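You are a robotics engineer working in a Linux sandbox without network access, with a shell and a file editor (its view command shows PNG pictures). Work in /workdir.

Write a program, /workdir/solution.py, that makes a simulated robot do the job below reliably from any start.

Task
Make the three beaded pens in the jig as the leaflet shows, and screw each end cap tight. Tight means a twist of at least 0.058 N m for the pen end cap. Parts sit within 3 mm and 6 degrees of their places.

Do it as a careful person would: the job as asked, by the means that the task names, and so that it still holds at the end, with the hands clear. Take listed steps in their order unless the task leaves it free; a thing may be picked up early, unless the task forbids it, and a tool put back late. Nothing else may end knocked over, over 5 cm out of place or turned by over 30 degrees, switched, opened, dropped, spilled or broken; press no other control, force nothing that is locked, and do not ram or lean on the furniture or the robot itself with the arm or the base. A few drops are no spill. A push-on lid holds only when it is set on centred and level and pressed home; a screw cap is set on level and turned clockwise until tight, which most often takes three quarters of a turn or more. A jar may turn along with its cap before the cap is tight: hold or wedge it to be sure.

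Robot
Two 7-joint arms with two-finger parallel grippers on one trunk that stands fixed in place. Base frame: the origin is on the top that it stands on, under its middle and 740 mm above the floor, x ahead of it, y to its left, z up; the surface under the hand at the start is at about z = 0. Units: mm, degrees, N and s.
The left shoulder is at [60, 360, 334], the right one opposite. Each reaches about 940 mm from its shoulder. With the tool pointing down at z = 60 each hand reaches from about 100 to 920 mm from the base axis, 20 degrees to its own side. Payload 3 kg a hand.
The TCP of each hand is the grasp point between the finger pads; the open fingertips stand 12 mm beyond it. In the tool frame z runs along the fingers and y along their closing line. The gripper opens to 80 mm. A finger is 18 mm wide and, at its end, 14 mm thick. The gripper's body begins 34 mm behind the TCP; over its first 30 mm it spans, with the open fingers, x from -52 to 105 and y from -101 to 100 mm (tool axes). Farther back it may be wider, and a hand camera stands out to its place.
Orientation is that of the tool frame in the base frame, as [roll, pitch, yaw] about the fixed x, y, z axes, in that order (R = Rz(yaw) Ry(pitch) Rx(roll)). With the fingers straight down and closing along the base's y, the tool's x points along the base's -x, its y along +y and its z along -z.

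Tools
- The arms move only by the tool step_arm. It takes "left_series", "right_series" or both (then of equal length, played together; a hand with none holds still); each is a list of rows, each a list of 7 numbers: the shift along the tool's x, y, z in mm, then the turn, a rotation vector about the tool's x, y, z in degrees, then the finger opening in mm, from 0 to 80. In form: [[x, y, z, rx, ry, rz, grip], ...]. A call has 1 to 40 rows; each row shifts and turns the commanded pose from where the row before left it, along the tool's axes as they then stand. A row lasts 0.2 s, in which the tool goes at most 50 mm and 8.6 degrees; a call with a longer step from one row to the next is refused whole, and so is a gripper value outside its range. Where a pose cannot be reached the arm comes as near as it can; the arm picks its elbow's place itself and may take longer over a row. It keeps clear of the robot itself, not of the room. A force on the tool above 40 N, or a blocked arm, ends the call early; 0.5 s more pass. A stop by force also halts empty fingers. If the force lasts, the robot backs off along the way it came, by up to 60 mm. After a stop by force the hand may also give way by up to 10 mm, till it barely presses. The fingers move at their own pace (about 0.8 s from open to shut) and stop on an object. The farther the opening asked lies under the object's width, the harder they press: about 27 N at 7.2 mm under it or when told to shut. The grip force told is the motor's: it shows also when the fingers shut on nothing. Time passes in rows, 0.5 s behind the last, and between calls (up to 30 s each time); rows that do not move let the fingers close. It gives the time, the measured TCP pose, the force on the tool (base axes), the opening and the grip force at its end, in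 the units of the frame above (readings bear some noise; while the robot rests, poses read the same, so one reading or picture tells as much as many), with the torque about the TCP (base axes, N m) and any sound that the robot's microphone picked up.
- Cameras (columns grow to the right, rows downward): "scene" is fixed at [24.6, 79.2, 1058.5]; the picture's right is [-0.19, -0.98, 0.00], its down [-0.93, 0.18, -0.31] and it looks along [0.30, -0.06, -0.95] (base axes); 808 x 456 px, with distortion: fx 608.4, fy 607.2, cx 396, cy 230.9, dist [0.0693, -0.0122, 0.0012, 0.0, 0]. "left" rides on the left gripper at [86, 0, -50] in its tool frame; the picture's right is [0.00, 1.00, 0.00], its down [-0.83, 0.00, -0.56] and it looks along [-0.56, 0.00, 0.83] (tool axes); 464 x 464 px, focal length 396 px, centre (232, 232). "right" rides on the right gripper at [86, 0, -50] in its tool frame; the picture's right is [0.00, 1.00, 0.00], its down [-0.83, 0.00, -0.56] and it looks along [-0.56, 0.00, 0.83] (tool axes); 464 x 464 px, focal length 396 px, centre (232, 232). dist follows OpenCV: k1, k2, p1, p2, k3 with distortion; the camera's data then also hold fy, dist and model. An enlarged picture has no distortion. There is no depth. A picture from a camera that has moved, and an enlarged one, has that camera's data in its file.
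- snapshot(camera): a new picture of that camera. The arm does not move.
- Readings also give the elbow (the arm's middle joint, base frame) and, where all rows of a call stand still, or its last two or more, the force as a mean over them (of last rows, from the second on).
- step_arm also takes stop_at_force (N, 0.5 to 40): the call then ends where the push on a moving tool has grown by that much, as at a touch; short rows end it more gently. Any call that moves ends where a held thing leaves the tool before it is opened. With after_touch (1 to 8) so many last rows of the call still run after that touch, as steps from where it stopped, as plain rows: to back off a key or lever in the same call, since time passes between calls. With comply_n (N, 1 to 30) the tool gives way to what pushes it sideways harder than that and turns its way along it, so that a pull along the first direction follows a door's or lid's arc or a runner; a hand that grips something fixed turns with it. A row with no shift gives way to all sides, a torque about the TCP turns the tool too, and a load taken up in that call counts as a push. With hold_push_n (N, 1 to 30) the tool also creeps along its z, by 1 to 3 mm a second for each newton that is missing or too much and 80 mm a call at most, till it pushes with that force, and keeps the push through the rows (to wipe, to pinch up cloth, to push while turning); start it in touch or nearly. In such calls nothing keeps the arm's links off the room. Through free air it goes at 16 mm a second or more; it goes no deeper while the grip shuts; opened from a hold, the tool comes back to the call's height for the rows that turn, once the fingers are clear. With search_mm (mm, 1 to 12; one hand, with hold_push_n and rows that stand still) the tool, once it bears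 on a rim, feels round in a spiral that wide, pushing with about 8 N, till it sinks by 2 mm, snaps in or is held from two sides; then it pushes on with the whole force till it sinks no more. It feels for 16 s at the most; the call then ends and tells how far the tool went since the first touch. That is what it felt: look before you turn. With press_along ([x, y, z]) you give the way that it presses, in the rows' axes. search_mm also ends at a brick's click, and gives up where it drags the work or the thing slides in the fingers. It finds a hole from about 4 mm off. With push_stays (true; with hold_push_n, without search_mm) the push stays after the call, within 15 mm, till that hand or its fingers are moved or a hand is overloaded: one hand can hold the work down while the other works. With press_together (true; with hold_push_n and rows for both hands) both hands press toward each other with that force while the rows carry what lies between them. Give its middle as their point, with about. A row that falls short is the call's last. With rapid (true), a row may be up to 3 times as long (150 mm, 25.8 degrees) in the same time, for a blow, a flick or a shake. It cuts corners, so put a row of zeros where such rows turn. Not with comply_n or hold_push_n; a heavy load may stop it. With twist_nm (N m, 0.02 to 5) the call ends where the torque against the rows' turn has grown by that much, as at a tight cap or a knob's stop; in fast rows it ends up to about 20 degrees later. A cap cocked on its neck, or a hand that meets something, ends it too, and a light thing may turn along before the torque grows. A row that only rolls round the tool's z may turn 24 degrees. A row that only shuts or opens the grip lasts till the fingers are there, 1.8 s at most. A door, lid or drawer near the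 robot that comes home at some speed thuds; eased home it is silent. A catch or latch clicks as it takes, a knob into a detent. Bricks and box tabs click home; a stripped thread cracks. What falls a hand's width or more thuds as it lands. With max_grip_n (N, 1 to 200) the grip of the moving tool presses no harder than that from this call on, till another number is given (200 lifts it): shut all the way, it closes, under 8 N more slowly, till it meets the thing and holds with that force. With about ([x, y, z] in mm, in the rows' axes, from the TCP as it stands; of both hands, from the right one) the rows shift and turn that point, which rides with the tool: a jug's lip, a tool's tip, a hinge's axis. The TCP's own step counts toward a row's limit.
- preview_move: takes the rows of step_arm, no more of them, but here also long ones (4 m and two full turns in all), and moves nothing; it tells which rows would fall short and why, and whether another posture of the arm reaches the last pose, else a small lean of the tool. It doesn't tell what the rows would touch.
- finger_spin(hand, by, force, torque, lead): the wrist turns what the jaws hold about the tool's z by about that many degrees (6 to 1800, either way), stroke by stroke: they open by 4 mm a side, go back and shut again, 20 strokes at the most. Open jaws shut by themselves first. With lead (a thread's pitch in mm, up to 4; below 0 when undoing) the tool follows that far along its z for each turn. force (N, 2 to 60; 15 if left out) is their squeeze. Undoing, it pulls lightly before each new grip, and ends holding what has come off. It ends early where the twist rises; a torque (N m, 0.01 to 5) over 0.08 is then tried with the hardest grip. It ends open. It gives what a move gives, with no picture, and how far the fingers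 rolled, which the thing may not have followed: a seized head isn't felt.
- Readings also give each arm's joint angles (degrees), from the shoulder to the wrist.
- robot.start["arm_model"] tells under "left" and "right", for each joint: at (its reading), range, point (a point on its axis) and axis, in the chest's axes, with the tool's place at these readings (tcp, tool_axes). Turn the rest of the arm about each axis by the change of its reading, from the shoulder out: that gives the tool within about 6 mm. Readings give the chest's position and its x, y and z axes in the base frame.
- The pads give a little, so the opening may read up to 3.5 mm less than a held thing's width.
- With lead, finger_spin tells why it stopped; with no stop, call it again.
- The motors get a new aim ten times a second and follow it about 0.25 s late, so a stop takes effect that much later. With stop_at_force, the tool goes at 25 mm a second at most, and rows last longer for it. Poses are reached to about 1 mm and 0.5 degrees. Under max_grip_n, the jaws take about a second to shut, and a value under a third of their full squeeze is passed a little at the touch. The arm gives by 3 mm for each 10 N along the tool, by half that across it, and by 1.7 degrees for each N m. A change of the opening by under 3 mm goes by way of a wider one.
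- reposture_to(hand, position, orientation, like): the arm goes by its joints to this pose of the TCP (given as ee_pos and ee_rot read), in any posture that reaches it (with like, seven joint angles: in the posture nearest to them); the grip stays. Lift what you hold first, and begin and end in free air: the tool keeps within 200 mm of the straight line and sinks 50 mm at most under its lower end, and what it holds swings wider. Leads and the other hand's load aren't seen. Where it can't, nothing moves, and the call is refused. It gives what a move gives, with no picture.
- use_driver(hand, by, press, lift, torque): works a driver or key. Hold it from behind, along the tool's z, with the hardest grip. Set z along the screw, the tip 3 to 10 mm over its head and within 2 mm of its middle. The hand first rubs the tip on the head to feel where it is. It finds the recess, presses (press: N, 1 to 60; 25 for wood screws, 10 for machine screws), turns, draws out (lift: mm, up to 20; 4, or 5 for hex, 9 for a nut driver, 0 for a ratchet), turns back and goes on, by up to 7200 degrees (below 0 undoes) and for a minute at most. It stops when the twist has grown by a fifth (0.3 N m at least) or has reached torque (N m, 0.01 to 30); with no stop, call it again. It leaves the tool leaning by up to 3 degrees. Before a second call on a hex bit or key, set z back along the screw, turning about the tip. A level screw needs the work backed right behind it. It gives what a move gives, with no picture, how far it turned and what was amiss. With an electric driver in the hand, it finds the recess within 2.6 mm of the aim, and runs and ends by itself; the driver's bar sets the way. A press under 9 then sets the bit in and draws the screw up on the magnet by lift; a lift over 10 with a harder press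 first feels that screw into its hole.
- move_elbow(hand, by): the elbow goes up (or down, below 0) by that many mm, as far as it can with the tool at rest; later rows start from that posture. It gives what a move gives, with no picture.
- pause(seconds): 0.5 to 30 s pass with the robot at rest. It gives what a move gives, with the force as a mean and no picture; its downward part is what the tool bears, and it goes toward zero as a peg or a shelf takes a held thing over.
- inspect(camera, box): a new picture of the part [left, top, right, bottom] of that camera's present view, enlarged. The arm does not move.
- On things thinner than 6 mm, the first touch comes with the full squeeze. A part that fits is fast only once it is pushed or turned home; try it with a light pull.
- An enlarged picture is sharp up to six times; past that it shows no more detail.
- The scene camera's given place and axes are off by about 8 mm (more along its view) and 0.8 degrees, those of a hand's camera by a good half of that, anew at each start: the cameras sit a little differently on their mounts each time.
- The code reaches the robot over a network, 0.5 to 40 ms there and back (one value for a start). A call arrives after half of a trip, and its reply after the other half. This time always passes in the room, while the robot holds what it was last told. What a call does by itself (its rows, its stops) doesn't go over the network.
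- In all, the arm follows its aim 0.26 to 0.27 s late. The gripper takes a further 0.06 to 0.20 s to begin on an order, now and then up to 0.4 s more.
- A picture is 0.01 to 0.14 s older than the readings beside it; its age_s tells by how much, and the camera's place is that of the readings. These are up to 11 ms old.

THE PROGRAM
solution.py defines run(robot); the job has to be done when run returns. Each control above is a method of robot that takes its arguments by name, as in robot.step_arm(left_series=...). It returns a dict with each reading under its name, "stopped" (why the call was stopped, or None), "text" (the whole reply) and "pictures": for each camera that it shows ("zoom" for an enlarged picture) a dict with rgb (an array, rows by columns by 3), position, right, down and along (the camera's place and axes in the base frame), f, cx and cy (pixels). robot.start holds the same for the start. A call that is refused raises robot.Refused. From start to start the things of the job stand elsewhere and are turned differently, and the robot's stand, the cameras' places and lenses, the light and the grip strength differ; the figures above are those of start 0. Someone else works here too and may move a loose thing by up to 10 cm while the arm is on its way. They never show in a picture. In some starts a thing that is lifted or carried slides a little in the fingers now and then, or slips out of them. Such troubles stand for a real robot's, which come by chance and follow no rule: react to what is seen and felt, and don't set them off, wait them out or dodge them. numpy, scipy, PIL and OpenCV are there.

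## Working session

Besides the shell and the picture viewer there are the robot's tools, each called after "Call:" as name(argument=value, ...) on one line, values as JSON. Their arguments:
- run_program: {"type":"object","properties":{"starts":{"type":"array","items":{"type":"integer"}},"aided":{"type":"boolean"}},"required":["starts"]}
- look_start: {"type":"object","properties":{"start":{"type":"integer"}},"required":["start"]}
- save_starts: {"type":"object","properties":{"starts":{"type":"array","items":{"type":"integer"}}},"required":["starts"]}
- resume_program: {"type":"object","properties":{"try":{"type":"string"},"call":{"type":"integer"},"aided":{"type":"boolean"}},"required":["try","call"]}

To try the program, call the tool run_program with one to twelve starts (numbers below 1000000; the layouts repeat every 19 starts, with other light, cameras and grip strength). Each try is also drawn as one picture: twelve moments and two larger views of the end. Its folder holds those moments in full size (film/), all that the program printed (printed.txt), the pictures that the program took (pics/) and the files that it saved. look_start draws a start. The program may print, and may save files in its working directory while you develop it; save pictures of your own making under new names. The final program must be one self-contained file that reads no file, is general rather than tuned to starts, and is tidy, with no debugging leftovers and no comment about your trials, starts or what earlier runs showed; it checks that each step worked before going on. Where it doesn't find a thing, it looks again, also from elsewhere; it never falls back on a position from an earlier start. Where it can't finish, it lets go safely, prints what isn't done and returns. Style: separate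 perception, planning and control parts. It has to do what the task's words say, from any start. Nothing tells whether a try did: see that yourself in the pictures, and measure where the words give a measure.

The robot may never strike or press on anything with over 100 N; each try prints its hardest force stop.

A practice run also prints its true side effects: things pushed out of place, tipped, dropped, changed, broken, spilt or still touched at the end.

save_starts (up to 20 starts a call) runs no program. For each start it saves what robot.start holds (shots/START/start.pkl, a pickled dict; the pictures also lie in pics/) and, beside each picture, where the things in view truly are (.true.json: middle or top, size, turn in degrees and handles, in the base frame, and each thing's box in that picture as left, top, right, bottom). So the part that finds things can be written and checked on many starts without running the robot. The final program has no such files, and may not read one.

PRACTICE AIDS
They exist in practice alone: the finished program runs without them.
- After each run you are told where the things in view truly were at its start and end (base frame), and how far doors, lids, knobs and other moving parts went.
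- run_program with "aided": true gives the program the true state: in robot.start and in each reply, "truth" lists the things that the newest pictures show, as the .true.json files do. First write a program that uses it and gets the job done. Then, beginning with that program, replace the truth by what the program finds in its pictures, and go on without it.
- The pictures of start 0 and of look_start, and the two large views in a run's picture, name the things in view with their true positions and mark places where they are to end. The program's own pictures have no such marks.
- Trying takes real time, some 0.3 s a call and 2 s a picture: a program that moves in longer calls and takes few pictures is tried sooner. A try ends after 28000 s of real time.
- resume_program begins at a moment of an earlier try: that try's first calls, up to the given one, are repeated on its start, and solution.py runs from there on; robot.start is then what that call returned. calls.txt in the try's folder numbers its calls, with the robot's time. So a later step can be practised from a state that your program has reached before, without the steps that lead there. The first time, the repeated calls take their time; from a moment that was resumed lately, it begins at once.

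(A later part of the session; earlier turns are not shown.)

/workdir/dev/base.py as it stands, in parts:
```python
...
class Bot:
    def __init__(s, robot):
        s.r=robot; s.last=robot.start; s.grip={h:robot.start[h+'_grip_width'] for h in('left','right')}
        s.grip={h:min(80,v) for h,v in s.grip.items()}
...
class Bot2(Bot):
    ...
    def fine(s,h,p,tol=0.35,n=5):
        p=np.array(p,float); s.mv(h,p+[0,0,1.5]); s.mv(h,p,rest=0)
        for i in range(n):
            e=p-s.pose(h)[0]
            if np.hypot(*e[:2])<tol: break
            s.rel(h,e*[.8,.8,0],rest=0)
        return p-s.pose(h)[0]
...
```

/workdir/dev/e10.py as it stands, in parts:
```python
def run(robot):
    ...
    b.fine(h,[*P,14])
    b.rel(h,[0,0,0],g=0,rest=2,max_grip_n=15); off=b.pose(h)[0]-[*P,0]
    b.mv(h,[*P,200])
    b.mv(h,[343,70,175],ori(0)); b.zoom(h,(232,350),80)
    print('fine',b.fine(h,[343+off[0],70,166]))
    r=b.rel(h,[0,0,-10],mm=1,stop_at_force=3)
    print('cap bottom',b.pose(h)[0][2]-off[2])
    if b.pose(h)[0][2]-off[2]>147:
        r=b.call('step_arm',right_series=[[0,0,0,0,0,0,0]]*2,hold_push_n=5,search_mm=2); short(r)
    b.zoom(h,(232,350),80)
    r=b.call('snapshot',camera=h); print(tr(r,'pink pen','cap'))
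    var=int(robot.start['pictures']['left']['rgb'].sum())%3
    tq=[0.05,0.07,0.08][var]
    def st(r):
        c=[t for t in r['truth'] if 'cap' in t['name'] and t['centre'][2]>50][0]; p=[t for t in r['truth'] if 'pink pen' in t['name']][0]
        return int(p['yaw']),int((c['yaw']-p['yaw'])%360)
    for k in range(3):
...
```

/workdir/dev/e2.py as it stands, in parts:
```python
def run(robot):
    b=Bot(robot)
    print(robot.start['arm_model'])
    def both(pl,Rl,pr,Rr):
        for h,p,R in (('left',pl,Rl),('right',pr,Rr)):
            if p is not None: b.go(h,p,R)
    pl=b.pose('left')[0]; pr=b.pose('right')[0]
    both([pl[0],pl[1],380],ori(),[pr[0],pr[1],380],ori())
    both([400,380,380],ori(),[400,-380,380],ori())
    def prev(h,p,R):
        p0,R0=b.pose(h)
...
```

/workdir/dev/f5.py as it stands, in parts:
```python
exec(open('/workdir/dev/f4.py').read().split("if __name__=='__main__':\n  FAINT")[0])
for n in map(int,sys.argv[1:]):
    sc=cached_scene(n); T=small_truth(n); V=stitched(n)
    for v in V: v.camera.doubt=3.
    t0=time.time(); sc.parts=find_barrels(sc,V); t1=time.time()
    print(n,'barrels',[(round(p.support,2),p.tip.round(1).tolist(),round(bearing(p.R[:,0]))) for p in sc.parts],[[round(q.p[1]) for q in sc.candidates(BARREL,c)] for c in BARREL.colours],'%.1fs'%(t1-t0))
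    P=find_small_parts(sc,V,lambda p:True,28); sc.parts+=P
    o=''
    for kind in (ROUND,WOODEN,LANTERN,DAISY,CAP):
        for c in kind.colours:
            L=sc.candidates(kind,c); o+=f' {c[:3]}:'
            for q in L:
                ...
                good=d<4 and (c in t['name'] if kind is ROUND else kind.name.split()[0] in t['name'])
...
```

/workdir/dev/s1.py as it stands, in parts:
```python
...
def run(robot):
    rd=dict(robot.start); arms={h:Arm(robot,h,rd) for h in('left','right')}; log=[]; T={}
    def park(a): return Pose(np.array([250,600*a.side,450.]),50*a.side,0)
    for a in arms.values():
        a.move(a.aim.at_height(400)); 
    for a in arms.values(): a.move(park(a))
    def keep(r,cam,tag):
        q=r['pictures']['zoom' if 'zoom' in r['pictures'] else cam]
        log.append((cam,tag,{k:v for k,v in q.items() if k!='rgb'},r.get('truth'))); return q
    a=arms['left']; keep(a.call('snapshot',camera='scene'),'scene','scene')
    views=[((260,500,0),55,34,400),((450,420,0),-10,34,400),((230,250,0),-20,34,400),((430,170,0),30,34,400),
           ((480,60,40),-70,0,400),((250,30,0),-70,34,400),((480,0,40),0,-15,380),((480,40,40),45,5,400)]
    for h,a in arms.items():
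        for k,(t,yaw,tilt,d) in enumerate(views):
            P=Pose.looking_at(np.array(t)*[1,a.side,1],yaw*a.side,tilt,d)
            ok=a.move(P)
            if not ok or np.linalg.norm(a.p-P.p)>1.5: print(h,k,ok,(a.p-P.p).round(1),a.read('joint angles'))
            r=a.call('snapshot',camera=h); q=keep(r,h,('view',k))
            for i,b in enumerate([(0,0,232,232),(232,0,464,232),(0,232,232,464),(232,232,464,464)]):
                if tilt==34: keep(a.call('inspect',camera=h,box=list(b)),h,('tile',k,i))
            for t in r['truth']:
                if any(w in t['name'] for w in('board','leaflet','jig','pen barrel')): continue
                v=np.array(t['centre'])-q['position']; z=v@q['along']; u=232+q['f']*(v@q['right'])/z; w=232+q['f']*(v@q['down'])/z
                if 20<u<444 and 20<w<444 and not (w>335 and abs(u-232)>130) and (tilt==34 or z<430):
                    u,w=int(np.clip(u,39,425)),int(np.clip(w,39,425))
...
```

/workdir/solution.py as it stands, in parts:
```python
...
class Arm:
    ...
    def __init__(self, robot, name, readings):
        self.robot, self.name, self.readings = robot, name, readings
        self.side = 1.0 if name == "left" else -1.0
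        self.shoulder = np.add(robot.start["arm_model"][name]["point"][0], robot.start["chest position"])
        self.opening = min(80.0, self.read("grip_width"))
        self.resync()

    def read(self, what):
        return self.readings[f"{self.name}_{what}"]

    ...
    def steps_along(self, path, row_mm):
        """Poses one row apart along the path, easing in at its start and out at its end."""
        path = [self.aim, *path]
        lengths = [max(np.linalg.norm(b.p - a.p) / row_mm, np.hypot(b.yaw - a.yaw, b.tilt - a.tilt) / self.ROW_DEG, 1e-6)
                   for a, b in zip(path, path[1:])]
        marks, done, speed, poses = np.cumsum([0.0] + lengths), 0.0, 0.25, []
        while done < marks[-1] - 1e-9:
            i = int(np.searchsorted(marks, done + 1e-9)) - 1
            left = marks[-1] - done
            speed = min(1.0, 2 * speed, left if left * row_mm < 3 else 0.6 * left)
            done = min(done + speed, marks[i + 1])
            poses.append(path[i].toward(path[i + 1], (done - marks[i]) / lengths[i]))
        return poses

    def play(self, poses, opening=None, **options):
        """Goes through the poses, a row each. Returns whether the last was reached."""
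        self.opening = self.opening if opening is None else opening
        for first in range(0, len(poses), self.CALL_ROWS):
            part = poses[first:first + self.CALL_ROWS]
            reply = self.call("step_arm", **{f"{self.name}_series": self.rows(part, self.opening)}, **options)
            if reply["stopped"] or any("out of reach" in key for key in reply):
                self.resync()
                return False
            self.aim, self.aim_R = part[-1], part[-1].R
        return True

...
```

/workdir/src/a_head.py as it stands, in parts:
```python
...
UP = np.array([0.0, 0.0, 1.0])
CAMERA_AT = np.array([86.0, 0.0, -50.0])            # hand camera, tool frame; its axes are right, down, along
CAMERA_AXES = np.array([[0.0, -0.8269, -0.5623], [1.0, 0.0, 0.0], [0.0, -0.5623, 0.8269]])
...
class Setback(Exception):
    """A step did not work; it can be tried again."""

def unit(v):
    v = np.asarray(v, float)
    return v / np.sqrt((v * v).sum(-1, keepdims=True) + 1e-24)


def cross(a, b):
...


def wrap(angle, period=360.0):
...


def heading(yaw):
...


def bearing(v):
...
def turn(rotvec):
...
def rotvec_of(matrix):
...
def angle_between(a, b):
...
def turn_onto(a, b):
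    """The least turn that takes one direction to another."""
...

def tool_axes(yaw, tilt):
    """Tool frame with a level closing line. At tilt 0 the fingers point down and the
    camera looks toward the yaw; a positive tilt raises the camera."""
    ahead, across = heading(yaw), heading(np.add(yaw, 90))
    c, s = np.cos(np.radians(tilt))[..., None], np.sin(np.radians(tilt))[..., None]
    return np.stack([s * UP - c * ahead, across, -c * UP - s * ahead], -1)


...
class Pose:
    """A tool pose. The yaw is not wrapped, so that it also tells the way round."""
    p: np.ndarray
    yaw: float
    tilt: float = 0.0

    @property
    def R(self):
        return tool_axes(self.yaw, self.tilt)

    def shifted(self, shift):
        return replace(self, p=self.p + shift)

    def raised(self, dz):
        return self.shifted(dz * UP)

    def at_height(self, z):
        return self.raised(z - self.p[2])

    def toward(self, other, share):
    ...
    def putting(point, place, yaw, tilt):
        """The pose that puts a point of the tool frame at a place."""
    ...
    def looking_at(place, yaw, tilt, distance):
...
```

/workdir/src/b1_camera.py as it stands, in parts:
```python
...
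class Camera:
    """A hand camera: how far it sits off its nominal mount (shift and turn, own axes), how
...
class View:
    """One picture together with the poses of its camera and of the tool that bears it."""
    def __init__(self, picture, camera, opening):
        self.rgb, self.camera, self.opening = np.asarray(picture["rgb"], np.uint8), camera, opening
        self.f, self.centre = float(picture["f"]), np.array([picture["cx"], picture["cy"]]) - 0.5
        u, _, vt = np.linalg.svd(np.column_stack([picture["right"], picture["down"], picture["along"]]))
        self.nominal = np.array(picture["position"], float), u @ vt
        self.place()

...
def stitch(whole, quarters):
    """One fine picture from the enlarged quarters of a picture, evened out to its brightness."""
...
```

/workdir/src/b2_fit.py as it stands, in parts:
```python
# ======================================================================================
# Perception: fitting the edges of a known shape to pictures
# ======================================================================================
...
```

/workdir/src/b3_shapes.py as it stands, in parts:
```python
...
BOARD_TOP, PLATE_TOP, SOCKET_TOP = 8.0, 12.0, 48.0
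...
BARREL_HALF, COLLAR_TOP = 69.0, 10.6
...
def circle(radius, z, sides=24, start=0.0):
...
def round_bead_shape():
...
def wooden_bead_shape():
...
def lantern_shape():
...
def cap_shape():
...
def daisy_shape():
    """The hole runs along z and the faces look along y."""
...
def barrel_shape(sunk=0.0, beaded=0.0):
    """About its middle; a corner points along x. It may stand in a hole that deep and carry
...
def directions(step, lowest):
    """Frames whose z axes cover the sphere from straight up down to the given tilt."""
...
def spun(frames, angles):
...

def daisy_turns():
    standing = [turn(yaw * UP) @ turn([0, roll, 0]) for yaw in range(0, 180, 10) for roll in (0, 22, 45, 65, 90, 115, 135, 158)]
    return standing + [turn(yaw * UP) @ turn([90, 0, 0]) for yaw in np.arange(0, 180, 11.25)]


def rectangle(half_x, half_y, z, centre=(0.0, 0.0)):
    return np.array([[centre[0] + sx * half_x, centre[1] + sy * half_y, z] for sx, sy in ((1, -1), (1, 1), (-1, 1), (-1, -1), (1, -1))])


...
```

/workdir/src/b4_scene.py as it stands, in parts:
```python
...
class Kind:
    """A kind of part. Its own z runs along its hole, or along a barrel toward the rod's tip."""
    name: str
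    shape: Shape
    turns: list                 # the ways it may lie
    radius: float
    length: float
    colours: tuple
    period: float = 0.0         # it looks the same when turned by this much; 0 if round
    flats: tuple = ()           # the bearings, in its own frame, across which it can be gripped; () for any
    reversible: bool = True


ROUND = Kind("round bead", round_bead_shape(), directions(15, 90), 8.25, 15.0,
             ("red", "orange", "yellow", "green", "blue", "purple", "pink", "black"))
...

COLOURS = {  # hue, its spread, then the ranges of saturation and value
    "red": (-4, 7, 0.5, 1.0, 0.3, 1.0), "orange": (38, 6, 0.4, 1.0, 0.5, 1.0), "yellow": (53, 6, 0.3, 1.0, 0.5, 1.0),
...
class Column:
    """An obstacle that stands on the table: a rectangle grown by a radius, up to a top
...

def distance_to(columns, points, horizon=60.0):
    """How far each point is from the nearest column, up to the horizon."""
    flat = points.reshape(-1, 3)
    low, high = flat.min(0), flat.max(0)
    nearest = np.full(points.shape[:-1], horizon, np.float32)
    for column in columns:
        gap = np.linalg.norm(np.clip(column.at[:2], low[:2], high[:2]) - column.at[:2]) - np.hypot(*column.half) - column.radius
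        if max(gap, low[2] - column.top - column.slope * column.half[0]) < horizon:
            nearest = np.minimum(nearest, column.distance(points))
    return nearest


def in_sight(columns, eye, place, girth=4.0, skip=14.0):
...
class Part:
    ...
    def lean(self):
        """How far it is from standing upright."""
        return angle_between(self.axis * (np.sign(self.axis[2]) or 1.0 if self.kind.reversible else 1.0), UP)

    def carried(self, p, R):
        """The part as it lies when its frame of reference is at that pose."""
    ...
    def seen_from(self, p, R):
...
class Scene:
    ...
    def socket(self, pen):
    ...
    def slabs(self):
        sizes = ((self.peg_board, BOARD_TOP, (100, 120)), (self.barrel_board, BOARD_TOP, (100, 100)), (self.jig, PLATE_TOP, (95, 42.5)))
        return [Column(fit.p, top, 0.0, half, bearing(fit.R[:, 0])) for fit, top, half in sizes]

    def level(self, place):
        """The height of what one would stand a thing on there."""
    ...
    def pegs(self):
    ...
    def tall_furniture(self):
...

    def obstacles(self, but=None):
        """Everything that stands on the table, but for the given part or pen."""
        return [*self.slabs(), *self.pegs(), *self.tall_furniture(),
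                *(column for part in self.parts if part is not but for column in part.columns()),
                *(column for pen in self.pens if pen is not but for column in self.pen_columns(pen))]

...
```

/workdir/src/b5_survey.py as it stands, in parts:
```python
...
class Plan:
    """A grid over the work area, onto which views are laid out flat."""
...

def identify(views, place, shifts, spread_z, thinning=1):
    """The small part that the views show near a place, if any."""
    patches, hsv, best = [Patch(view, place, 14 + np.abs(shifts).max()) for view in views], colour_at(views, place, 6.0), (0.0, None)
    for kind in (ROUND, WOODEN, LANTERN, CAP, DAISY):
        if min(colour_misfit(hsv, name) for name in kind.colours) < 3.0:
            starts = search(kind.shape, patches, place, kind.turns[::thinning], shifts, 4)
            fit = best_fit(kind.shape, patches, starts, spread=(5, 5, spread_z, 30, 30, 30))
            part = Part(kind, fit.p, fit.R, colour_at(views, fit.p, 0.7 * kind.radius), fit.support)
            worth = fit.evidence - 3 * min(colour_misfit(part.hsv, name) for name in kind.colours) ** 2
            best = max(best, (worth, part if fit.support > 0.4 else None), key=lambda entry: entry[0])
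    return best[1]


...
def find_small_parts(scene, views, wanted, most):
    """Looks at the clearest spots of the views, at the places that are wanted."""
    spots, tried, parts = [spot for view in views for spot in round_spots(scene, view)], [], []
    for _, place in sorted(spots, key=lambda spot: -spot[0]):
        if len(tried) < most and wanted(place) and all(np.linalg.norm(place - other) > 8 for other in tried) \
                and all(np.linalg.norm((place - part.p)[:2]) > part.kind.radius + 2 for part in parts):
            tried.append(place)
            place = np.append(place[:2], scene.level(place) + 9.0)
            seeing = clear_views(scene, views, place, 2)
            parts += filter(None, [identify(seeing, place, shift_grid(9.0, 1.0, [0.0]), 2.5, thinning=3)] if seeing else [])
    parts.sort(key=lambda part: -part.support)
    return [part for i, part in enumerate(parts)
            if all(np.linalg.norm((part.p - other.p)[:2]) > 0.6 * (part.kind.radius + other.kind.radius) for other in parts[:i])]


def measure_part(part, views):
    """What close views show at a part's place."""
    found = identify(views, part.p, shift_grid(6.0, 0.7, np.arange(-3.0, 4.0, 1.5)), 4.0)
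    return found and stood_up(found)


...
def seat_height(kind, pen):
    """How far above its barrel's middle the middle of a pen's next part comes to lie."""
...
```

```bash
cd /workdir && python3 - <<'E'
s=open('/workdir/src/b3_shapes.py').read()
old=s[s.index('def daisy_turns'):s.index('def rectangle')]
new='''def daisy_turns(step, rolls):
    """Standing on its petals, leaning or flat; turned by half a petal or more about its face's middle."""
    ways = [(0, step, rolls), (30, 2 * step, rolls[:2]), (60, 2 * step, rolls[:2]), (90, 180, np.arange(0, rolls[-1] + 12, 11.25))]
    return [turn(yaw * UP) @ turn([lean, 0, 0]) @ turn([0, roll, 0])
            for lean, every, some in ways for yaw in range(0, 360 if lean % 90 else 180, every) for roll in some]


'''
s=s.replace(old,new)
open('/workdir/src/b3_shapes.py','w').write(s)
s=open('/workdir/src/b4_scene.py').read()
s=s.replace("    turns: list                 # the ways it may lie\n","    turns: tuple                # the ways it may lie: roughly, and finely\n")
old=s[s.index('ROUND = Kind'):s.index('COLOURS = {')]
new='''ROUND = Kind("round bead", round_bead_shape(), (directions(45, 90), directions(15, 90)), 8.25, 15.0,
             ("red", "orange", "yellow", "green", "blue", "purple", "pink", "black"))
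WOODEN = Kind("wooden bead", wooden_bead_shape(), (directions(30, 90), directions(18, 90)), 9.0, 22.0, ("brown",))
LANTERN = Kind("lantern bead", lantern_shape(), tuple(spun(directions(step, 90), (0, 15, 30)) for step in (45, 18)), 10.5, 22.0,
               ("gold",), 45.0, (22.5, 67.5, 112.5, 157.5))
DAISY = Kind("daisy bead", daisy_shape(), (daisy_turns(15, (0, 22.5)), daisy_turns(10, np.arange(0, 180, 22.5))), 11.3, 22.0,
             ("white",), 180.0, (90.0, 0.0))
CAP = Kind("end cap", cap_shape(), (directions(36, 180), directions(18, 180)), 6.35, 15.0, ("chrome",), reversible=False)
BARREL = Kind("barrel", barrel_shape(), (), 6.65, 2 * BARREL_HALF, ("pink", "teal", "black"), 60.0, reversible=False)

'''
s=s.replace(old,new)
s=s.replace("for part in self.parts if part is not but for column","for part in self.parts if part is not but and part.sure for column")
s=s.replace('''    @property
    def lean(self):''','''    @property
    def sure(self):
        return self.kind is BARREL or self.support > 0.48

    @property
    def lean(self):''')
s=s.replace('''        return angle_between(self.axis * (np.sign(self.axis[2]) or 1.0 if self.kind.reversible else 1.0), UP)''','''        angle = angle_between(self.axis, UP)
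        return min(angle, 180 - angle) if self.kind.reversible else angle''')
s=s.replace('''    def obstacles(self, but=None):
        """Everything that stands on the table, but for the given part or pen."""
        return [*self.slabs(), *self.pegs(), *self.tall_furniture(),''','''    def obstacles(self, but=None):
        """Everything that stands on the table and its slabs, but for the given part."""
        if not self.pens:
            return [*self.fixed, *UNSEEN]
        return [*self.pegs(), *self.tall_furniture(),''')
s=s.replace("for pen in self.pens if pen is not but for column","for pen in self.pens for column")
s=s.replace("for fit, top, half in sizes]","for fit, top, half in sizes if fit]")
s=s.replace('''def distance_to(''','''UNSEEN = [Column(np.array([300.0, 0.0]), 170.0, 0.0, (300.0, 800.0)),       # what to keep above before anything is known
          Column(np.array([750.0, 0.0]), 275.0, 0.0, (250.0, 800.0))]


def distance_to(''',1)
open('/workdir/src/b4_scene.py','w').write(s)
s=open('/workdir/src/b5_survey.py').read()
s=s.replace("def identify(views, place, shifts, spread_z, thinning=1):","def identify(views, place, shifts, spread_z, finely):").replace("kind.turns[::thinning]","kind.turns[finely]").replace("2.5, thinning=3)","2.5, False)").replace("np.arange(-3.0, 4.0, 1.5)), 4.0)","np.arange(-3.0, 4.0, 1.5)), 4.0, True)")
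open('/workdir/src/b5_survey.py','w').write(s)
E
cat > src/c_plan.py <<'E'


# ======================================================================================
# Planning: the arm's reach and the hand's bulk
# ======================================================================================

class Kinematics:
    """An arm's joints, to tell which poses it can take."""

    def __init__(self, model, chest_p, chest_R):
        self.zero, self.limits = np.array(model["at"]), np.array(model["range"]) + [3.0, -3.0]
        self.points, self.axes = chest_p + np.array(model["point"]) @ chest_R.T, unit(model["axis"]) @ chest_R.T
        self.tcp, self.tool = chest_p + chest_R @ model["tcp"], chest_R @ np.transpose(model["tool_axes"])
        self.shoulder = self.points[0]

    def azimuth(self, place):
        return bearing(place - self.shoulder)

    def radius(self, place):
        return float(np.linalg.norm((place - self.shoulder)[:2]))

    def yaws(self, place, yaws):
        """Each way round by which the wrist can have these yaws at a place."""
        low, high = self.azimuth(place) - self.limits[6, ::-1] + [6.0, -6.0]
        return [yaw + lap for yaw in yaws for lap in (-360, 0, 360) if low <= yaw + lap <= high]

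    def forward(self, angles):
        R, shift, points, axes = np.tile(np.eye(3), (len(angles), 1, 1)), 0.0, [], []
        for point, axis, angle in zip(self.points, self.axes, (angles - self.zero).T):
            points.append(R @ point + shift)
            axes.append(R @ axis)
            R = R @ turn(np.outer(angle, axis))
            shift = points[-1] - R @ point
        return R @ self.tcp + shift, R @ self.tool, np.stack(points, 1), np.stack(axes, 1)

    def solve(self, poses):
        """For each pose: whether it is in reach, the joint angles and the joints' places."""
        p, R = np.array([pose.p for pose in poses]), tool_axes(*np.transpose([(pose.yaw, pose.tilt) for pose in poses]))
        angles = np.array([[self.azimuth(pose.p), 10, 0, 125, 0, 45, self.azimuth(pose.p) - pose.yaw] for pose in poses])
        for _ in range(30):
            tcp, tool, points, axes = self.forward(angles)
            miss = np.hstack([p - tcp, 200 * np.radians(rotvec_of(R @ tool.transpose(0, 2, 1)))])
            reached = np.linalg.norm(miss, axis=1) < 2.0
            if reached.all():
                break
            slopes = np.concatenate([cross(axes, tcp[:, None] - points), 200 * axes], 2)
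            for _ in range(2):
                step = np.degrees(slopes @ np.linalg.solve(slopes.transpose(0, 2, 1) @ slopes + 150 * np.eye(6), miss[..., None]))[..., 0]
                slopes = slopes * ~np.where(step > 0, angles >= self.limits[:, 1], angles <= self.limits[:, 0])[..., None]
            angles = np.clip(angles + step / np.maximum(np.abs(step).max(1, keepdims=True) / 20, 1), *self.limits.T)
        return reached, angles, points


def balls_in(low, high, radius, step, margin=0.0):
    """Balls (x, y, z, radius) that line a box."""
    low, high = np.add(low, radius), np.subtract(high, radius)
    ticks = [np.linspace(a, b, 1 + int(np.ceil(max(b - a, 0) / step))) for a, b in zip(low, high)]
    centres = np.array(list(product(*ticks)))
    centres = centres[(np.isclose(centres, low) | np.isclose(centres, high)).any(1)]
    return np.column_stack([centres, np.full(len(centres), radius + margin)])


FINGER = np.vstack([balls_in([-9, 0, -5], [9, 14.4, 12], 0.0, 3.8), balls_in([-10, 4, -15], [10, 21, -3], 3.0, 6.0, 1.0),
                    balls_in([-11, 10, -34], [11, 26, -14], 3.0, 6.0, 1.0)])
HAND = np.vstack([balls_in([-19, -101, -150], [19, 101, -34], 10.0, 15.0, 4.0), balls_in([-52, -11, -80], [-28, 11, -44], 8.0, 9.0, 4.0),
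                  [[x, 0, z, radius] for x, z, radius in ((90, -65, 22), (66, -76, 13), (52, -83, 13), (38, -90, 13))],
                  [[*centre, 15.0] for z in (-117, -140) for centre in circle(34, z, 12)[:-1]], [[0, 0, -165, 50], [0, 0, -210, 55]]])


def balls_of(part):
    """Balls that cover a part."""
    along = np.arange(min(part.kind.radius - part.kind.length / 2, 0.0), part.kind.length / 2 - part.kind.radius + 4, 8.0)
    return np.column_stack([part.p + along[:, None] * part.axis, np.full(len(along), part.kind.radius + 1)])


def clearances(scene, poses, openings, but=None, load=None, joints=None):
    """For each pose how far the hand keeps from the table and its slabs, and from all else."""
    p, R = np.array([pose.p for pose in poses]), tool_axes(*np.transpose([(pose.yaw, pose.tilt) for pose in poses]))
    spread = np.broadcast_to(openings, len(poses))[:, None, None] * R[:, None, :, 1] / 2
    groups = [(FINGER, spread), (FINGER * [1, -1, 1, 1], -spread), (HAND, 0.0)] + ([(balls_of(load), 0.0)] if load else [])
    groups = [((p[:, None] + shift + balls[:, :3] @ R.transpose(0, 2, 1)).astype(np.float32), balls[:, 3]) for balls, shift in groups]
    if joints is not None:
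        forearm = joints[:, 4:5] + np.linspace(0, 1, 7)[:, None] * (joints[:, 3:4] - joints[:, 4:5])
        groups.append((forearm, np.full(7, 62.0)))
    slabs, others, floor, rest = scene.slabs(), scene.obstacles(but), np.inf, np.inf
    for centres, radii in groups:
        horizon = radii.max() + 25.0
        floor = np.minimum(floor, (np.minimum(distance_to(slabs, centres, horizon), centres[..., 2]) - radii).min(1))
        rest = np.minimum(rest, (distance_to(others, centres, horizon) - radii).min(1))
    return floor, rest


# ======================================================================================
# Planning: choosing poses and ways
# ======================================================================================

@dataclass
class Option:
    cost: float
    pose: Pose
    opening: float
    load: Part = None           # the part as it lies in the tool frame
    direct: bool = True         # whether, so held, it can go straight onto its pen


def cheapest(options, surcharge, batch=48):
    """Yields the options in the order of their cost plus a surcharge that is dear to work out."""
    options, ready = sorted(options, key=lambda option: option.cost), []
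    while options or ready:
        if options and (not ready or options[0].cost < ready[0].cost):
            some, options = options[:batch], options[batch:]
            ready += [replace(option, cost=option.cost + extra) for option, extra in zip(some, surcharge(some)) if np.isfinite(extra)]
            ready.sort(key=lambda option: option.cost)
        else:
            yield ready.pop(0)


def workable(scene, kinematics, options, least, ample, but=None, load=None, least_floor=0.8):
    """Yields the options that are in reach and keep the least clearance; ample clearance counts in their favour."""
    def surcharge(some):
        poses = [option.pose for option in some]
        reached, _, joints = kinematics.solve(poses)
        floor, rest = clearances(scene, poses, [option.opening for option in some], but, load, joints)
        return np.where(reached & (floor > least_floor) & (rest > least), 4 * np.clip((ample - rest) / (ample - least), 0, 1) ** 2, np.inf)

    return cheapest(options, surcharge)


def strain(kinematics, pose):
    """How awkward a pose is for the arm."""
    radius, twist = kinematics.radius(pose.p), pose.yaw - kinematics.azimuth(pose.p) - 45
    return max(300 - radius, radius - 640, 0) / 60 + (twist / 150) ** 4


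def viewpoints(scene, kinematics, place, depths, yaw, opening, load, eyes, but=None):
    """Poses with the fingers pointing at a place, near a yaw, that see it from elsewhere than the eyes given."""
    screens, options = scene.screens(but), []
    for (rank, depth), tilt, way in product(enumerate(depths), (0, -20, 20, 40), kinematics.yaws(place, yaw + np.arange(-180, 180, 20))):
        pose = Pose.putting([0, 0, depth], place, way, tilt)
        eye = pose.p + pose.R @ CAMERA_AT
        apart = min([angle_between(eye - place, other - place) for other in eyes], default=90.0)
        cost = rank + abs(tilt) / 15 + abs(way - yaw) / 80 + (max(38 - apart, 0) / 9) ** 2
        options.append(Option(cost, pose, opening))
    return (option for option in workable(scene, kinematics, options, 8.0, 14.0, load=load)
            if in_sight(screens, option.pose.p + option.pose.R @ CAMERA_AT, place, skip=20.0))


def overviews(scene, kinematics, place, height, yaw, opening, load):
    """Poses that look down on a place."""
    options = [Option(abs(way - yaw) / 80 + abs(tilt - CAMERA_DOWN_TILT) / 8, Pose.looking_at(place, way, tilt, height), opening)
               for tilt in (CAMERA_DOWN_TILT, 20, 5, 48) for way in kinematics.yaws(place, range(-180, 180, 20))]
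    return workable(scene, kinematics, options, 15.0, 24.0, load=load)


def closings(part):
    """Yaws to grip a part at, each with the turn that the pads then give it and how far it stays askew."""
    kind, grid = part.kind, np.arange(-180.0, 180.0, 15.0)
    if kind.flats:
        lines = [sign * part.R @ heading(flat) for flat in kind.flats for sign in (1, -1)]
        lines = [line for line in lines if abs(line[2]) < 0.55]
        return [(bearing(line) - 90, turn_onto(line, unit(line * [1, 1, 0])), 0.1 * angle_between(line, line * [1, 1, 0])) for line in lines]
    found = []
    for yaw in np.append(grid, wrap(bearing(part.axis) + np.array([0, 180]))):
        line = heading(yaw + 90)
        askew = abs(angle_between(part.axis, line) - 90)
        squared = turn_onto(part.axis, part.axis - (part.axis @ line) * line)
        found += [(yaw, np.eye(3), askew)] if kind is ROUND or askew > 85 else [(yaw, squared, 0.3 * askew)] if askew < 16 else []
    return found


def upright_tilts(load):
    """The tool's tilts at which the part that it holds stands upright."""
    tilts = [np.degrees(np.arctan2(sign * load.axis[0], -sign * load.axis[2])) for sign in ((1, -1) if load.kind.reversible else (1,))]
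    return sorted((float(tilt) for tilt in tilts if abs(tilt) < 100), key=abs)


def grasps(scene, kinematics, part):
    """Ways to grip a part, the best first."""
    options, kind = [], part.kind
    for yaw, squaring, askew in closings(part):
        squared = replace(part, R=squaring @ part.R)
        width = 3.0 if kind is BARREL else 2 * np.abs(kind.shape.points @ squared.R.T @ heading(yaw + 90)).max()
        height = part.p[2] - scene.level(part.p)
        for way, tilt, aside in product(kinematics.yaws(part.p, [yaw]), (0, 12, -12, 24, -24, -32, 35, 45), (0, 3, -3)):
            c, s = np.cos(np.radians(tilt)), np.sin(np.radians(tilt))
            if kind is BARREL:
                pose, poor = Pose.putting([aside, 0, 0], part.tip - 20 * part.axis, way, tilt), 0.0
            else:
                x = float(np.clip(aside - tilt / 7, -6, 6))
                z = max(3.0, (12 * c + 9 * abs(s) + 1.7 - height + x * s) / c)
                pose, poor = Pose.putting([x, 0, z], part.p, way, tilt), max(z - 7.0 - 3 * (kind is DAISY), 0) ** 2 / 2
            load = squared.seen_from(pose.p, pose.R)
            tilts = [abs(tilt) for tilt in upright_tilts(load) if askew < 6 and (kind is not CAP or abs(tilt) < 5)]
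            cost = abs(tilt) / 20 + abs(aside) / 2.5 + poor + strain(kinematics, pose) + (kind is DAISY and width > 15) / 2
            if poor < 3:
                options += [Option(cost + askew / 2 + tilts[0] / 25, pose, width + 7, load)] if tilts else []
                options.append(Option(cost + 9 + min(askew, 8) / 2 + lean_left(load, tilt) / 8, pose, width + 7, load, direct=False))
    return workable(scene, kinematics, options, 0.8, 5.0, but=part)


SET_DOWN_TILTS = (0, 12, -12, 24, -24, -32, 35, 45, 50)


def lean_left(load, tilt):
    """How far from upright a held part can be set down."""
    axes = tool_axes(np.zeros(len(SET_DOWN_TILTS)), np.array(SET_DOWN_TILTS))[:, 2] @ load.axis
    return float(np.degrees(np.arccos(min((np.abs(axes) if load.kind.reversible else axes).max(), 1.0))))


def free_spots(scene, kinematics, near):
    """Places on the bare table with room all round, in easy reach."""
    spots = Plan(15.0, (150, -480), (470, 480)).points(1.0).reshape(-1, 3)
    room = np.minimum(distance_to(scene.obstacles() + scene.slabs(), spots, 50.0), distance_to(scene.screens(), spots + 45 * UP, 130.0) / 2.6)
    radius = np.linalg.norm((spots - kinematics.shoulder)[:, :2], axis=1)
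    on_table = spots[:, 1].clip(scene.barrel_board.p[1] - 100, scene.peg_board.p[1] + 120) == spots[:, 1]
    cost = (50 - room) / 5 + np.maximum(np.abs(radius - 480) - 110, 0) / 15 + np.linalg.norm(spots - near, axis=1) / 400
    order = [i for i in np.argsort(cost) if room[i] > 20 and on_table[i]]
    return [(spots[i] * [1, 1, 0], cost[i]) for i in order[:40:5]]


def set_downs(scene, kinematics, load, opening, near):
    """Ways to stand a held part on the table, as nearly upright as may be."""
    options = []
    tilts = [*SET_DOWN_TILTS, *(tilt for tilt in upright_tilts(load) if -33 < tilt < 50)]
    for (spot, cost), tilt in product(free_spots(scene, kinematics, near), tilts):
        placed = load.carried(np.zeros(3), tool_axes(0.0, tilt))
        fingertips = -(12 * np.cos(np.radians(tilt)) + 9 * abs(np.sin(np.radians(tilt))))
        lowest = placed.p[2] + (load.kind.shape.points @ placed.R[2]).min()
        height = max(0.2 - lowest, 1.2 - fingertips)
        for way in kinematics.yaws(spot, range(-180, 180, 30)):
            pose = Pose.putting(load.p, spot, way, tilt).at_height(height)
            options.append(Option(cost + placed.lean / 4 + abs(tilt) / 60 + (height + lowest) / 4 + strain(kinematics, pose), pose, opening, load))
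    return workable(scene, kinematics, options, 4.0, 15.0)


def placings(scene, kinematics, load, opening, pen, near_yaw):
    """Ways to let go of a held part on its pen, or of a barrel in its socket."""
    kind, options = load.kind, []
    if kind is BARREL:
        places, wanted = [scene.socket(pen) + (PLATE_TOP - SOCKET_TOP + BARREL_HALF) * UP], bearing(scene.jig.R[:, 1])
    else:
        rises = [seat_height(kind, pen)] if kind is CAP else [max(seat_height(kind, pen) + 2, BARREL_HALF - depth) for depth in (28, 21, 14, 8)]
        places, wanted = [pen.barrel.p + rise * pen.barrel.axis for rise in rises], bearing(scene.jig.R[:, 0])
    for (rank, place), tilt in product(enumerate(places), upright_tilts(load)):
        tilt = 0.0 if abs(tilt) < 1.5 or kind is CAP else tilt
        own = bearing(tool_axes(0.0, tilt) @ load.R[:, 0])
        yaws = wanted - own + np.arange(0, 360, kind.period) if kind.period else np.arange(0, 360, 15.0)
        for way in kinematics.yaws(place, wrap(yaws)):
            pose = Pose.putting(load.p, place, way, tilt)
            options.append(Option(rank / 2 + abs(tilt) / 25 + abs(way - near_yaw) / 200 + strain(kinematics, pose), pose, opening, load))
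    return workable(scene, kinematics, options, 0.8, 4.0)


def sweep(kinematics, start, goal):
    """Poses from one to another, swinging round the shoulder."""
    (r0, a0), (r1, a1) = ((kinematics.radius(pose.p), kinematics.azimuth(pose.p)) for pose in (start, goal))
    count = 1 + int(max(np.linalg.norm(goal.p - start.p) / 35, np.hypot(goal.yaw - start.yaw, goal.tilt - start.tilt) / 14))
    poses = [(start.toward(goal, share), share) for share in np.linspace(0, 1, count + 1)]
    return [replace(pose, p=kinematics.shoulder + (r0 + share * (r1 - r0)) * heading(a0 + share * (a1 - a0))).at_height(pose.p[2]) for pose, share in poses]


def routes(scene, kinematics, start, goal, opening, load):
    """Yields ways, each in legs: straight up, round the shoulder and straight down; the lowest first."""
    lowest = max(start.p[2], goal.p[2])
    azimuth = (kinematics.azimuth(start.p) + kinematics.azimuth(goal.p)) / 2
    between = Pose(kinematics.shoulder + 450 * heading(azimuth), (start.yaw + goal.yaw) / 2)
    for stops in ([start, goal], [start, between, goal]):
        found = 0
        for height in lowest + np.array([0, 25, 50, 80, 115, 150, 200, 260, 330]):
            high = [stop.at_height(height) for stop in stops]
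            way = [pose for a, b in zip(high, high[1:]) for pose in sweep(kinematics, a, b)]
            least = np.clip(np.linalg.norm((goal.p - start.p)[:2]) / 4 + abs(goal.yaw - start.yaw) / 4, 3.0, 18.0)
            if found < 2 and height < 520 and np.min(clearances(scene, way, opening, load=load)) > least:
                found += 1
                if kinematics.solve(way)[0][1:].all():
                    yield [[way[0]], way[1:], [goal]]
E
cat > src/d_arm.py <<'E'


# ======================================================================================
# Control
# ======================================================================================

class Arm:
    """One arm: keeps its commanded pose, turns paths into rows and takes its pictures."""
    ROW_MM, ROW_DEG, ROLL_DEG, CALL_ROWS = 42.0, 8.0, 16.0, 40

    def __init__(self, robot, name, readings):
        self.robot, self.name, self.readings, self.side = robot, name, readings, 1.0 if name == "left" else -1.0
        self.kinematics = Kinematics(readings["arm_model"][name], np.array(readings["chest position"]), np.transpose(readings["chest axes"]))
        self.camera, self.focal, self.drifts = Camera(), readings["pictures"][name]["f"], []
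        self.opening, self.load, self.gripped_width = min(80.0, self.read("grip_width")), None, 0.0
        self.note_drift(readings["pictures"][name])
        self.resync()

    def read(self, what):
        return self.readings[f"{self.name}_{what}"]

    def call(self, control, **arguments):
        reply = getattr(self.robot, control)(**arguments)
        self.readings.update({key: value for key, value in reply.items() if key.startswith(("left_", "right_"))})
        return reply

    @property
    def offset(self):
        """From the arm's readings to the common frame."""
        return np.median(self.drifts[-25:], 0) + self.camera.arm_offset

    @property
    def p(self):
        return self.read("ee_pos") + self.offset

    @property
    def R(self):
        return Rotation.from_euler("xyz", self.read("ee_rot"), degrees=True).as_matrix()

    @property
    def pose(self):
        R, about = self.R, self.kinematics.azimuth(self.p) - self.read("joint angles")[6]
        return Pose(self.p, about + wrap(bearing(R[:, 1]) - 90 - about), float(np.degrees(np.arctan2(R[2, 0], -R[2, 2]))))

    @property
    def aim(self):
        return self.commanded.shifted(self.offset)

    @property
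    def width(self):
        return self.read("grip_width")

    def resync(self):
        self.commanded, self.commanded_R = self.pose.shifted(-self.offset), self.R

    def rows(self, poses, opening):
        p, R, rows = self.aim.p, self.commanded_R, []
        for pose in poses:
            rows.append([*map(float, R.T @ (pose.p - p)), *map(float, rotvec_of(R.T @ pose.R)), float(opening)])
            p, R = pose.p, pose.R
        return rows

    def steps_along(self, path, row_mm):
        """Poses one row apart along the path, easing in at its start and out at its end."""
        def rows_between(a, b):
            rolling = np.linalg.norm(b.p - a.p) < 1e-6 and a.tilt == b.tilt == 0
            return max(np.linalg.norm(b.p - a.p) / row_mm, np.hypot(b.yaw - a.yaw, b.tilt - a.tilt) / (self.ROLL_DEG if rolling else self.ROW_DEG), 1e-6)

        marks = np.cumsum([0.0] + [rows_between(a, b) for a, b in zip(path, path[1:])])
        done, speed, poses = 0.0, 0.25, []
        while done < marks[-1] - 1e-4:
            left = marks[-1] - done
            speed = min(1.0, 2 * speed, left if left * row_mm < 4 else 0.6 * left)
            done += speed
            i = min(int(np.searchsorted(marks, done)), len(path) - 1) - 1
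            poses.append(path[i].toward(path[i + 1], (done - marks[i]) / (marks[i + 1] - marks[i])))
        return poses

    def play(self, poses, opening=None, **options):
        """Goes through the poses, a row each. Returns whether the last was reached."""
        self.opening = self.opening if opening is None else opening
        for first in range(0, len(poses), self.CALL_ROWS):
            part = poses[first:first + self.CALL_ROWS]
            reply = self.call("step_arm", **{f"{self.name}_series": self.rows(part, self.opening)}, **options)
            stopped = reply["stopped"] or any("out of reach" in key for key in reply)
            if stopped:
                self.resync()
            else:
                self.commanded, self.commanded_R = part[-1].shifted(-self.offset), part[-1].R
            if self.load and self.width < max(self.gripped_width - 3.5, 0.8):
                self.load = None
                raise Dropped("it slipped out of the fingers")
            if stopped:
                return False
        return True

    def move(self, *legs, opening=None, row_mm=ROW_MM):
        """Goes along each leg (a list of poses) in turn and comes to rest."""
        poses = [self.aim]
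        for leg in legs:
            poses += self.steps_along([poses[-1], *leg], row_mm)
        if not self.play(poses[1:] + [legs[-1][-1]], opening):
            raise Setback("the arm was stopped on its way")

    def can_follow(self, poses):
        poses = poses[:-1:1 + len(poses) // self.CALL_ROWS] + poses[-1:]
        reply = self.robot.preview_move(**{f"{self.name}_series": self.rows(poses, self.opening)})
        return "fall short" not in reply["text"]

    def rise(self, dz, row_mm=20.0):
        self.move([self.aim.raised(dz)], row_mm=row_mm)

    def settle(self, pose, within=0.3):
        """Brings the tool's reading, not only its aim, to a pose."""
        for _ in range(5):
            miss = pose.p - self.p
            if np.linalg.norm(miss * [1, 1, 0.5]) < within:
                break
            self.play([self.aim.shifted(0.8 * miss)] * 2)

    def feel(self, shift, force, row_mm):
        """Moves gently. Returns whether it got there untouched."""
        count = int(np.ceil(np.linalg.norm(shift) / row_mm))
        return self.play([self.aim.shifted(shift * (i + 1) / count) for i in range(count)], stop_at_force=force)

    def grip(self, force):
        self.play([self.aim] * 3, 0.0, max_grip_n=force)
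        self.gripped_width = self.width

    def release(self, opening):
        self.load = None
        self.play([self.aim] * 2, opening)

    def twist(self, samples):
        """The mean torque against a clockwise turn."""
        return float(np.mean([self.call("pause", seconds=0.5)[f"{self.name}_moment"][2] for _ in range(samples)]))

    def note_drift(self, picture):
        self.drifts.append(np.subtract(picture["position"], self.read("ee_pos") + self.R @ CAMERA_AT))

    def picture(self, box=None):
        if box is None:
            picture = self.call("snapshot", camera=self.name)["pictures"][self.name]
        else:
            picture = self.call("inspect", camera=self.name, box=[int(side) for side in box])["pictures"]["zoom"]
        self.note_drift(picture)
        return picture

    def view(self):
        return View(self.picture(), self.camera, self.width)

    def views_from_above(self):
        """The whole picture, and the same twice as fine."""
        whole = self.picture()
        half = len(whole["rgb"]) // 2
        quarters = [self.picture([x, y, x + half, y + half]) for y, x in product((0, half), repeat=2)]
        return View(whole, self.camera, self.width), View(stitch(whole, quarters), self.camera, self.width)

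    def close_view(self, *places, reach):
        """An enlarged view of some places and what lies within reach of them."""
        size, axes = len(self.readings["pictures"][self.name]["rgb"]), self.R @ CAMERA_AXES
        local = (np.array(places) - self.p - self.R @ CAMERA_AT - axes @ self.camera.error[:3]) @ axes @ turn(self.camera.error[3:])
        pixels, margins = size / 2 + self.focal * local[:, :2] / local[:, 2:], self.focal * reach / local[:, 2:]
        low, high = (pixels - margins).min(0), (pixels + margins).max(0)
        half = int(np.clip((high - low).max() / 2, size / 12, size / 2))
        middle = np.clip(np.round((low + high) / 2), half, size - half)
        return View(self.picture([*(middle - half), *(middle + half)]), self.camera, self.width)
E
python3 - <<'E'
s=open('/workdir/src/a_head.py').read()
s=s.replace('''def unit(v):''','''class Dropped(Setback):
    """The part that was held is no longer in the fingers."""


def unit(v):''',1)
open('/workdir/src/a_head.py','w').write(s)
E
python3 dev/f5.py 2 10 16 9 | grep -v barrels
```

```text
2 17  red:.66 ora:.71 yel:.71? gre:.66 blu:.69 pur:.65 pin:.75 bla:.61? bro:.68 gol:.65 whi:.58 chr:.61.60.56.48?.46?.45? 23.0s
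10 16  red:.72 ora:.72 yel:.64? gre:.78 blu:.74 pur:.71 pin:.67 bla:.71? bro:.77 gol:.44 whi:.61 chr:.66.61.57.44?.43? 21.1s
16 16  red:.73 ora:.72 yel:.77 gre:.73 blu:.71 pur:.67 pin:.73 bla:.74 bro:.84.43?.42? gol:.70 whi:.66 chr:.60.53.47 23.8s
9 13  red:.77 ora:.75 yel:.76? gre:.69 blu:.60 pur:.62 pin:.72 bla: bro:.69 gol:.55 whi:.53 chr:.63.53.49 22.4s
```

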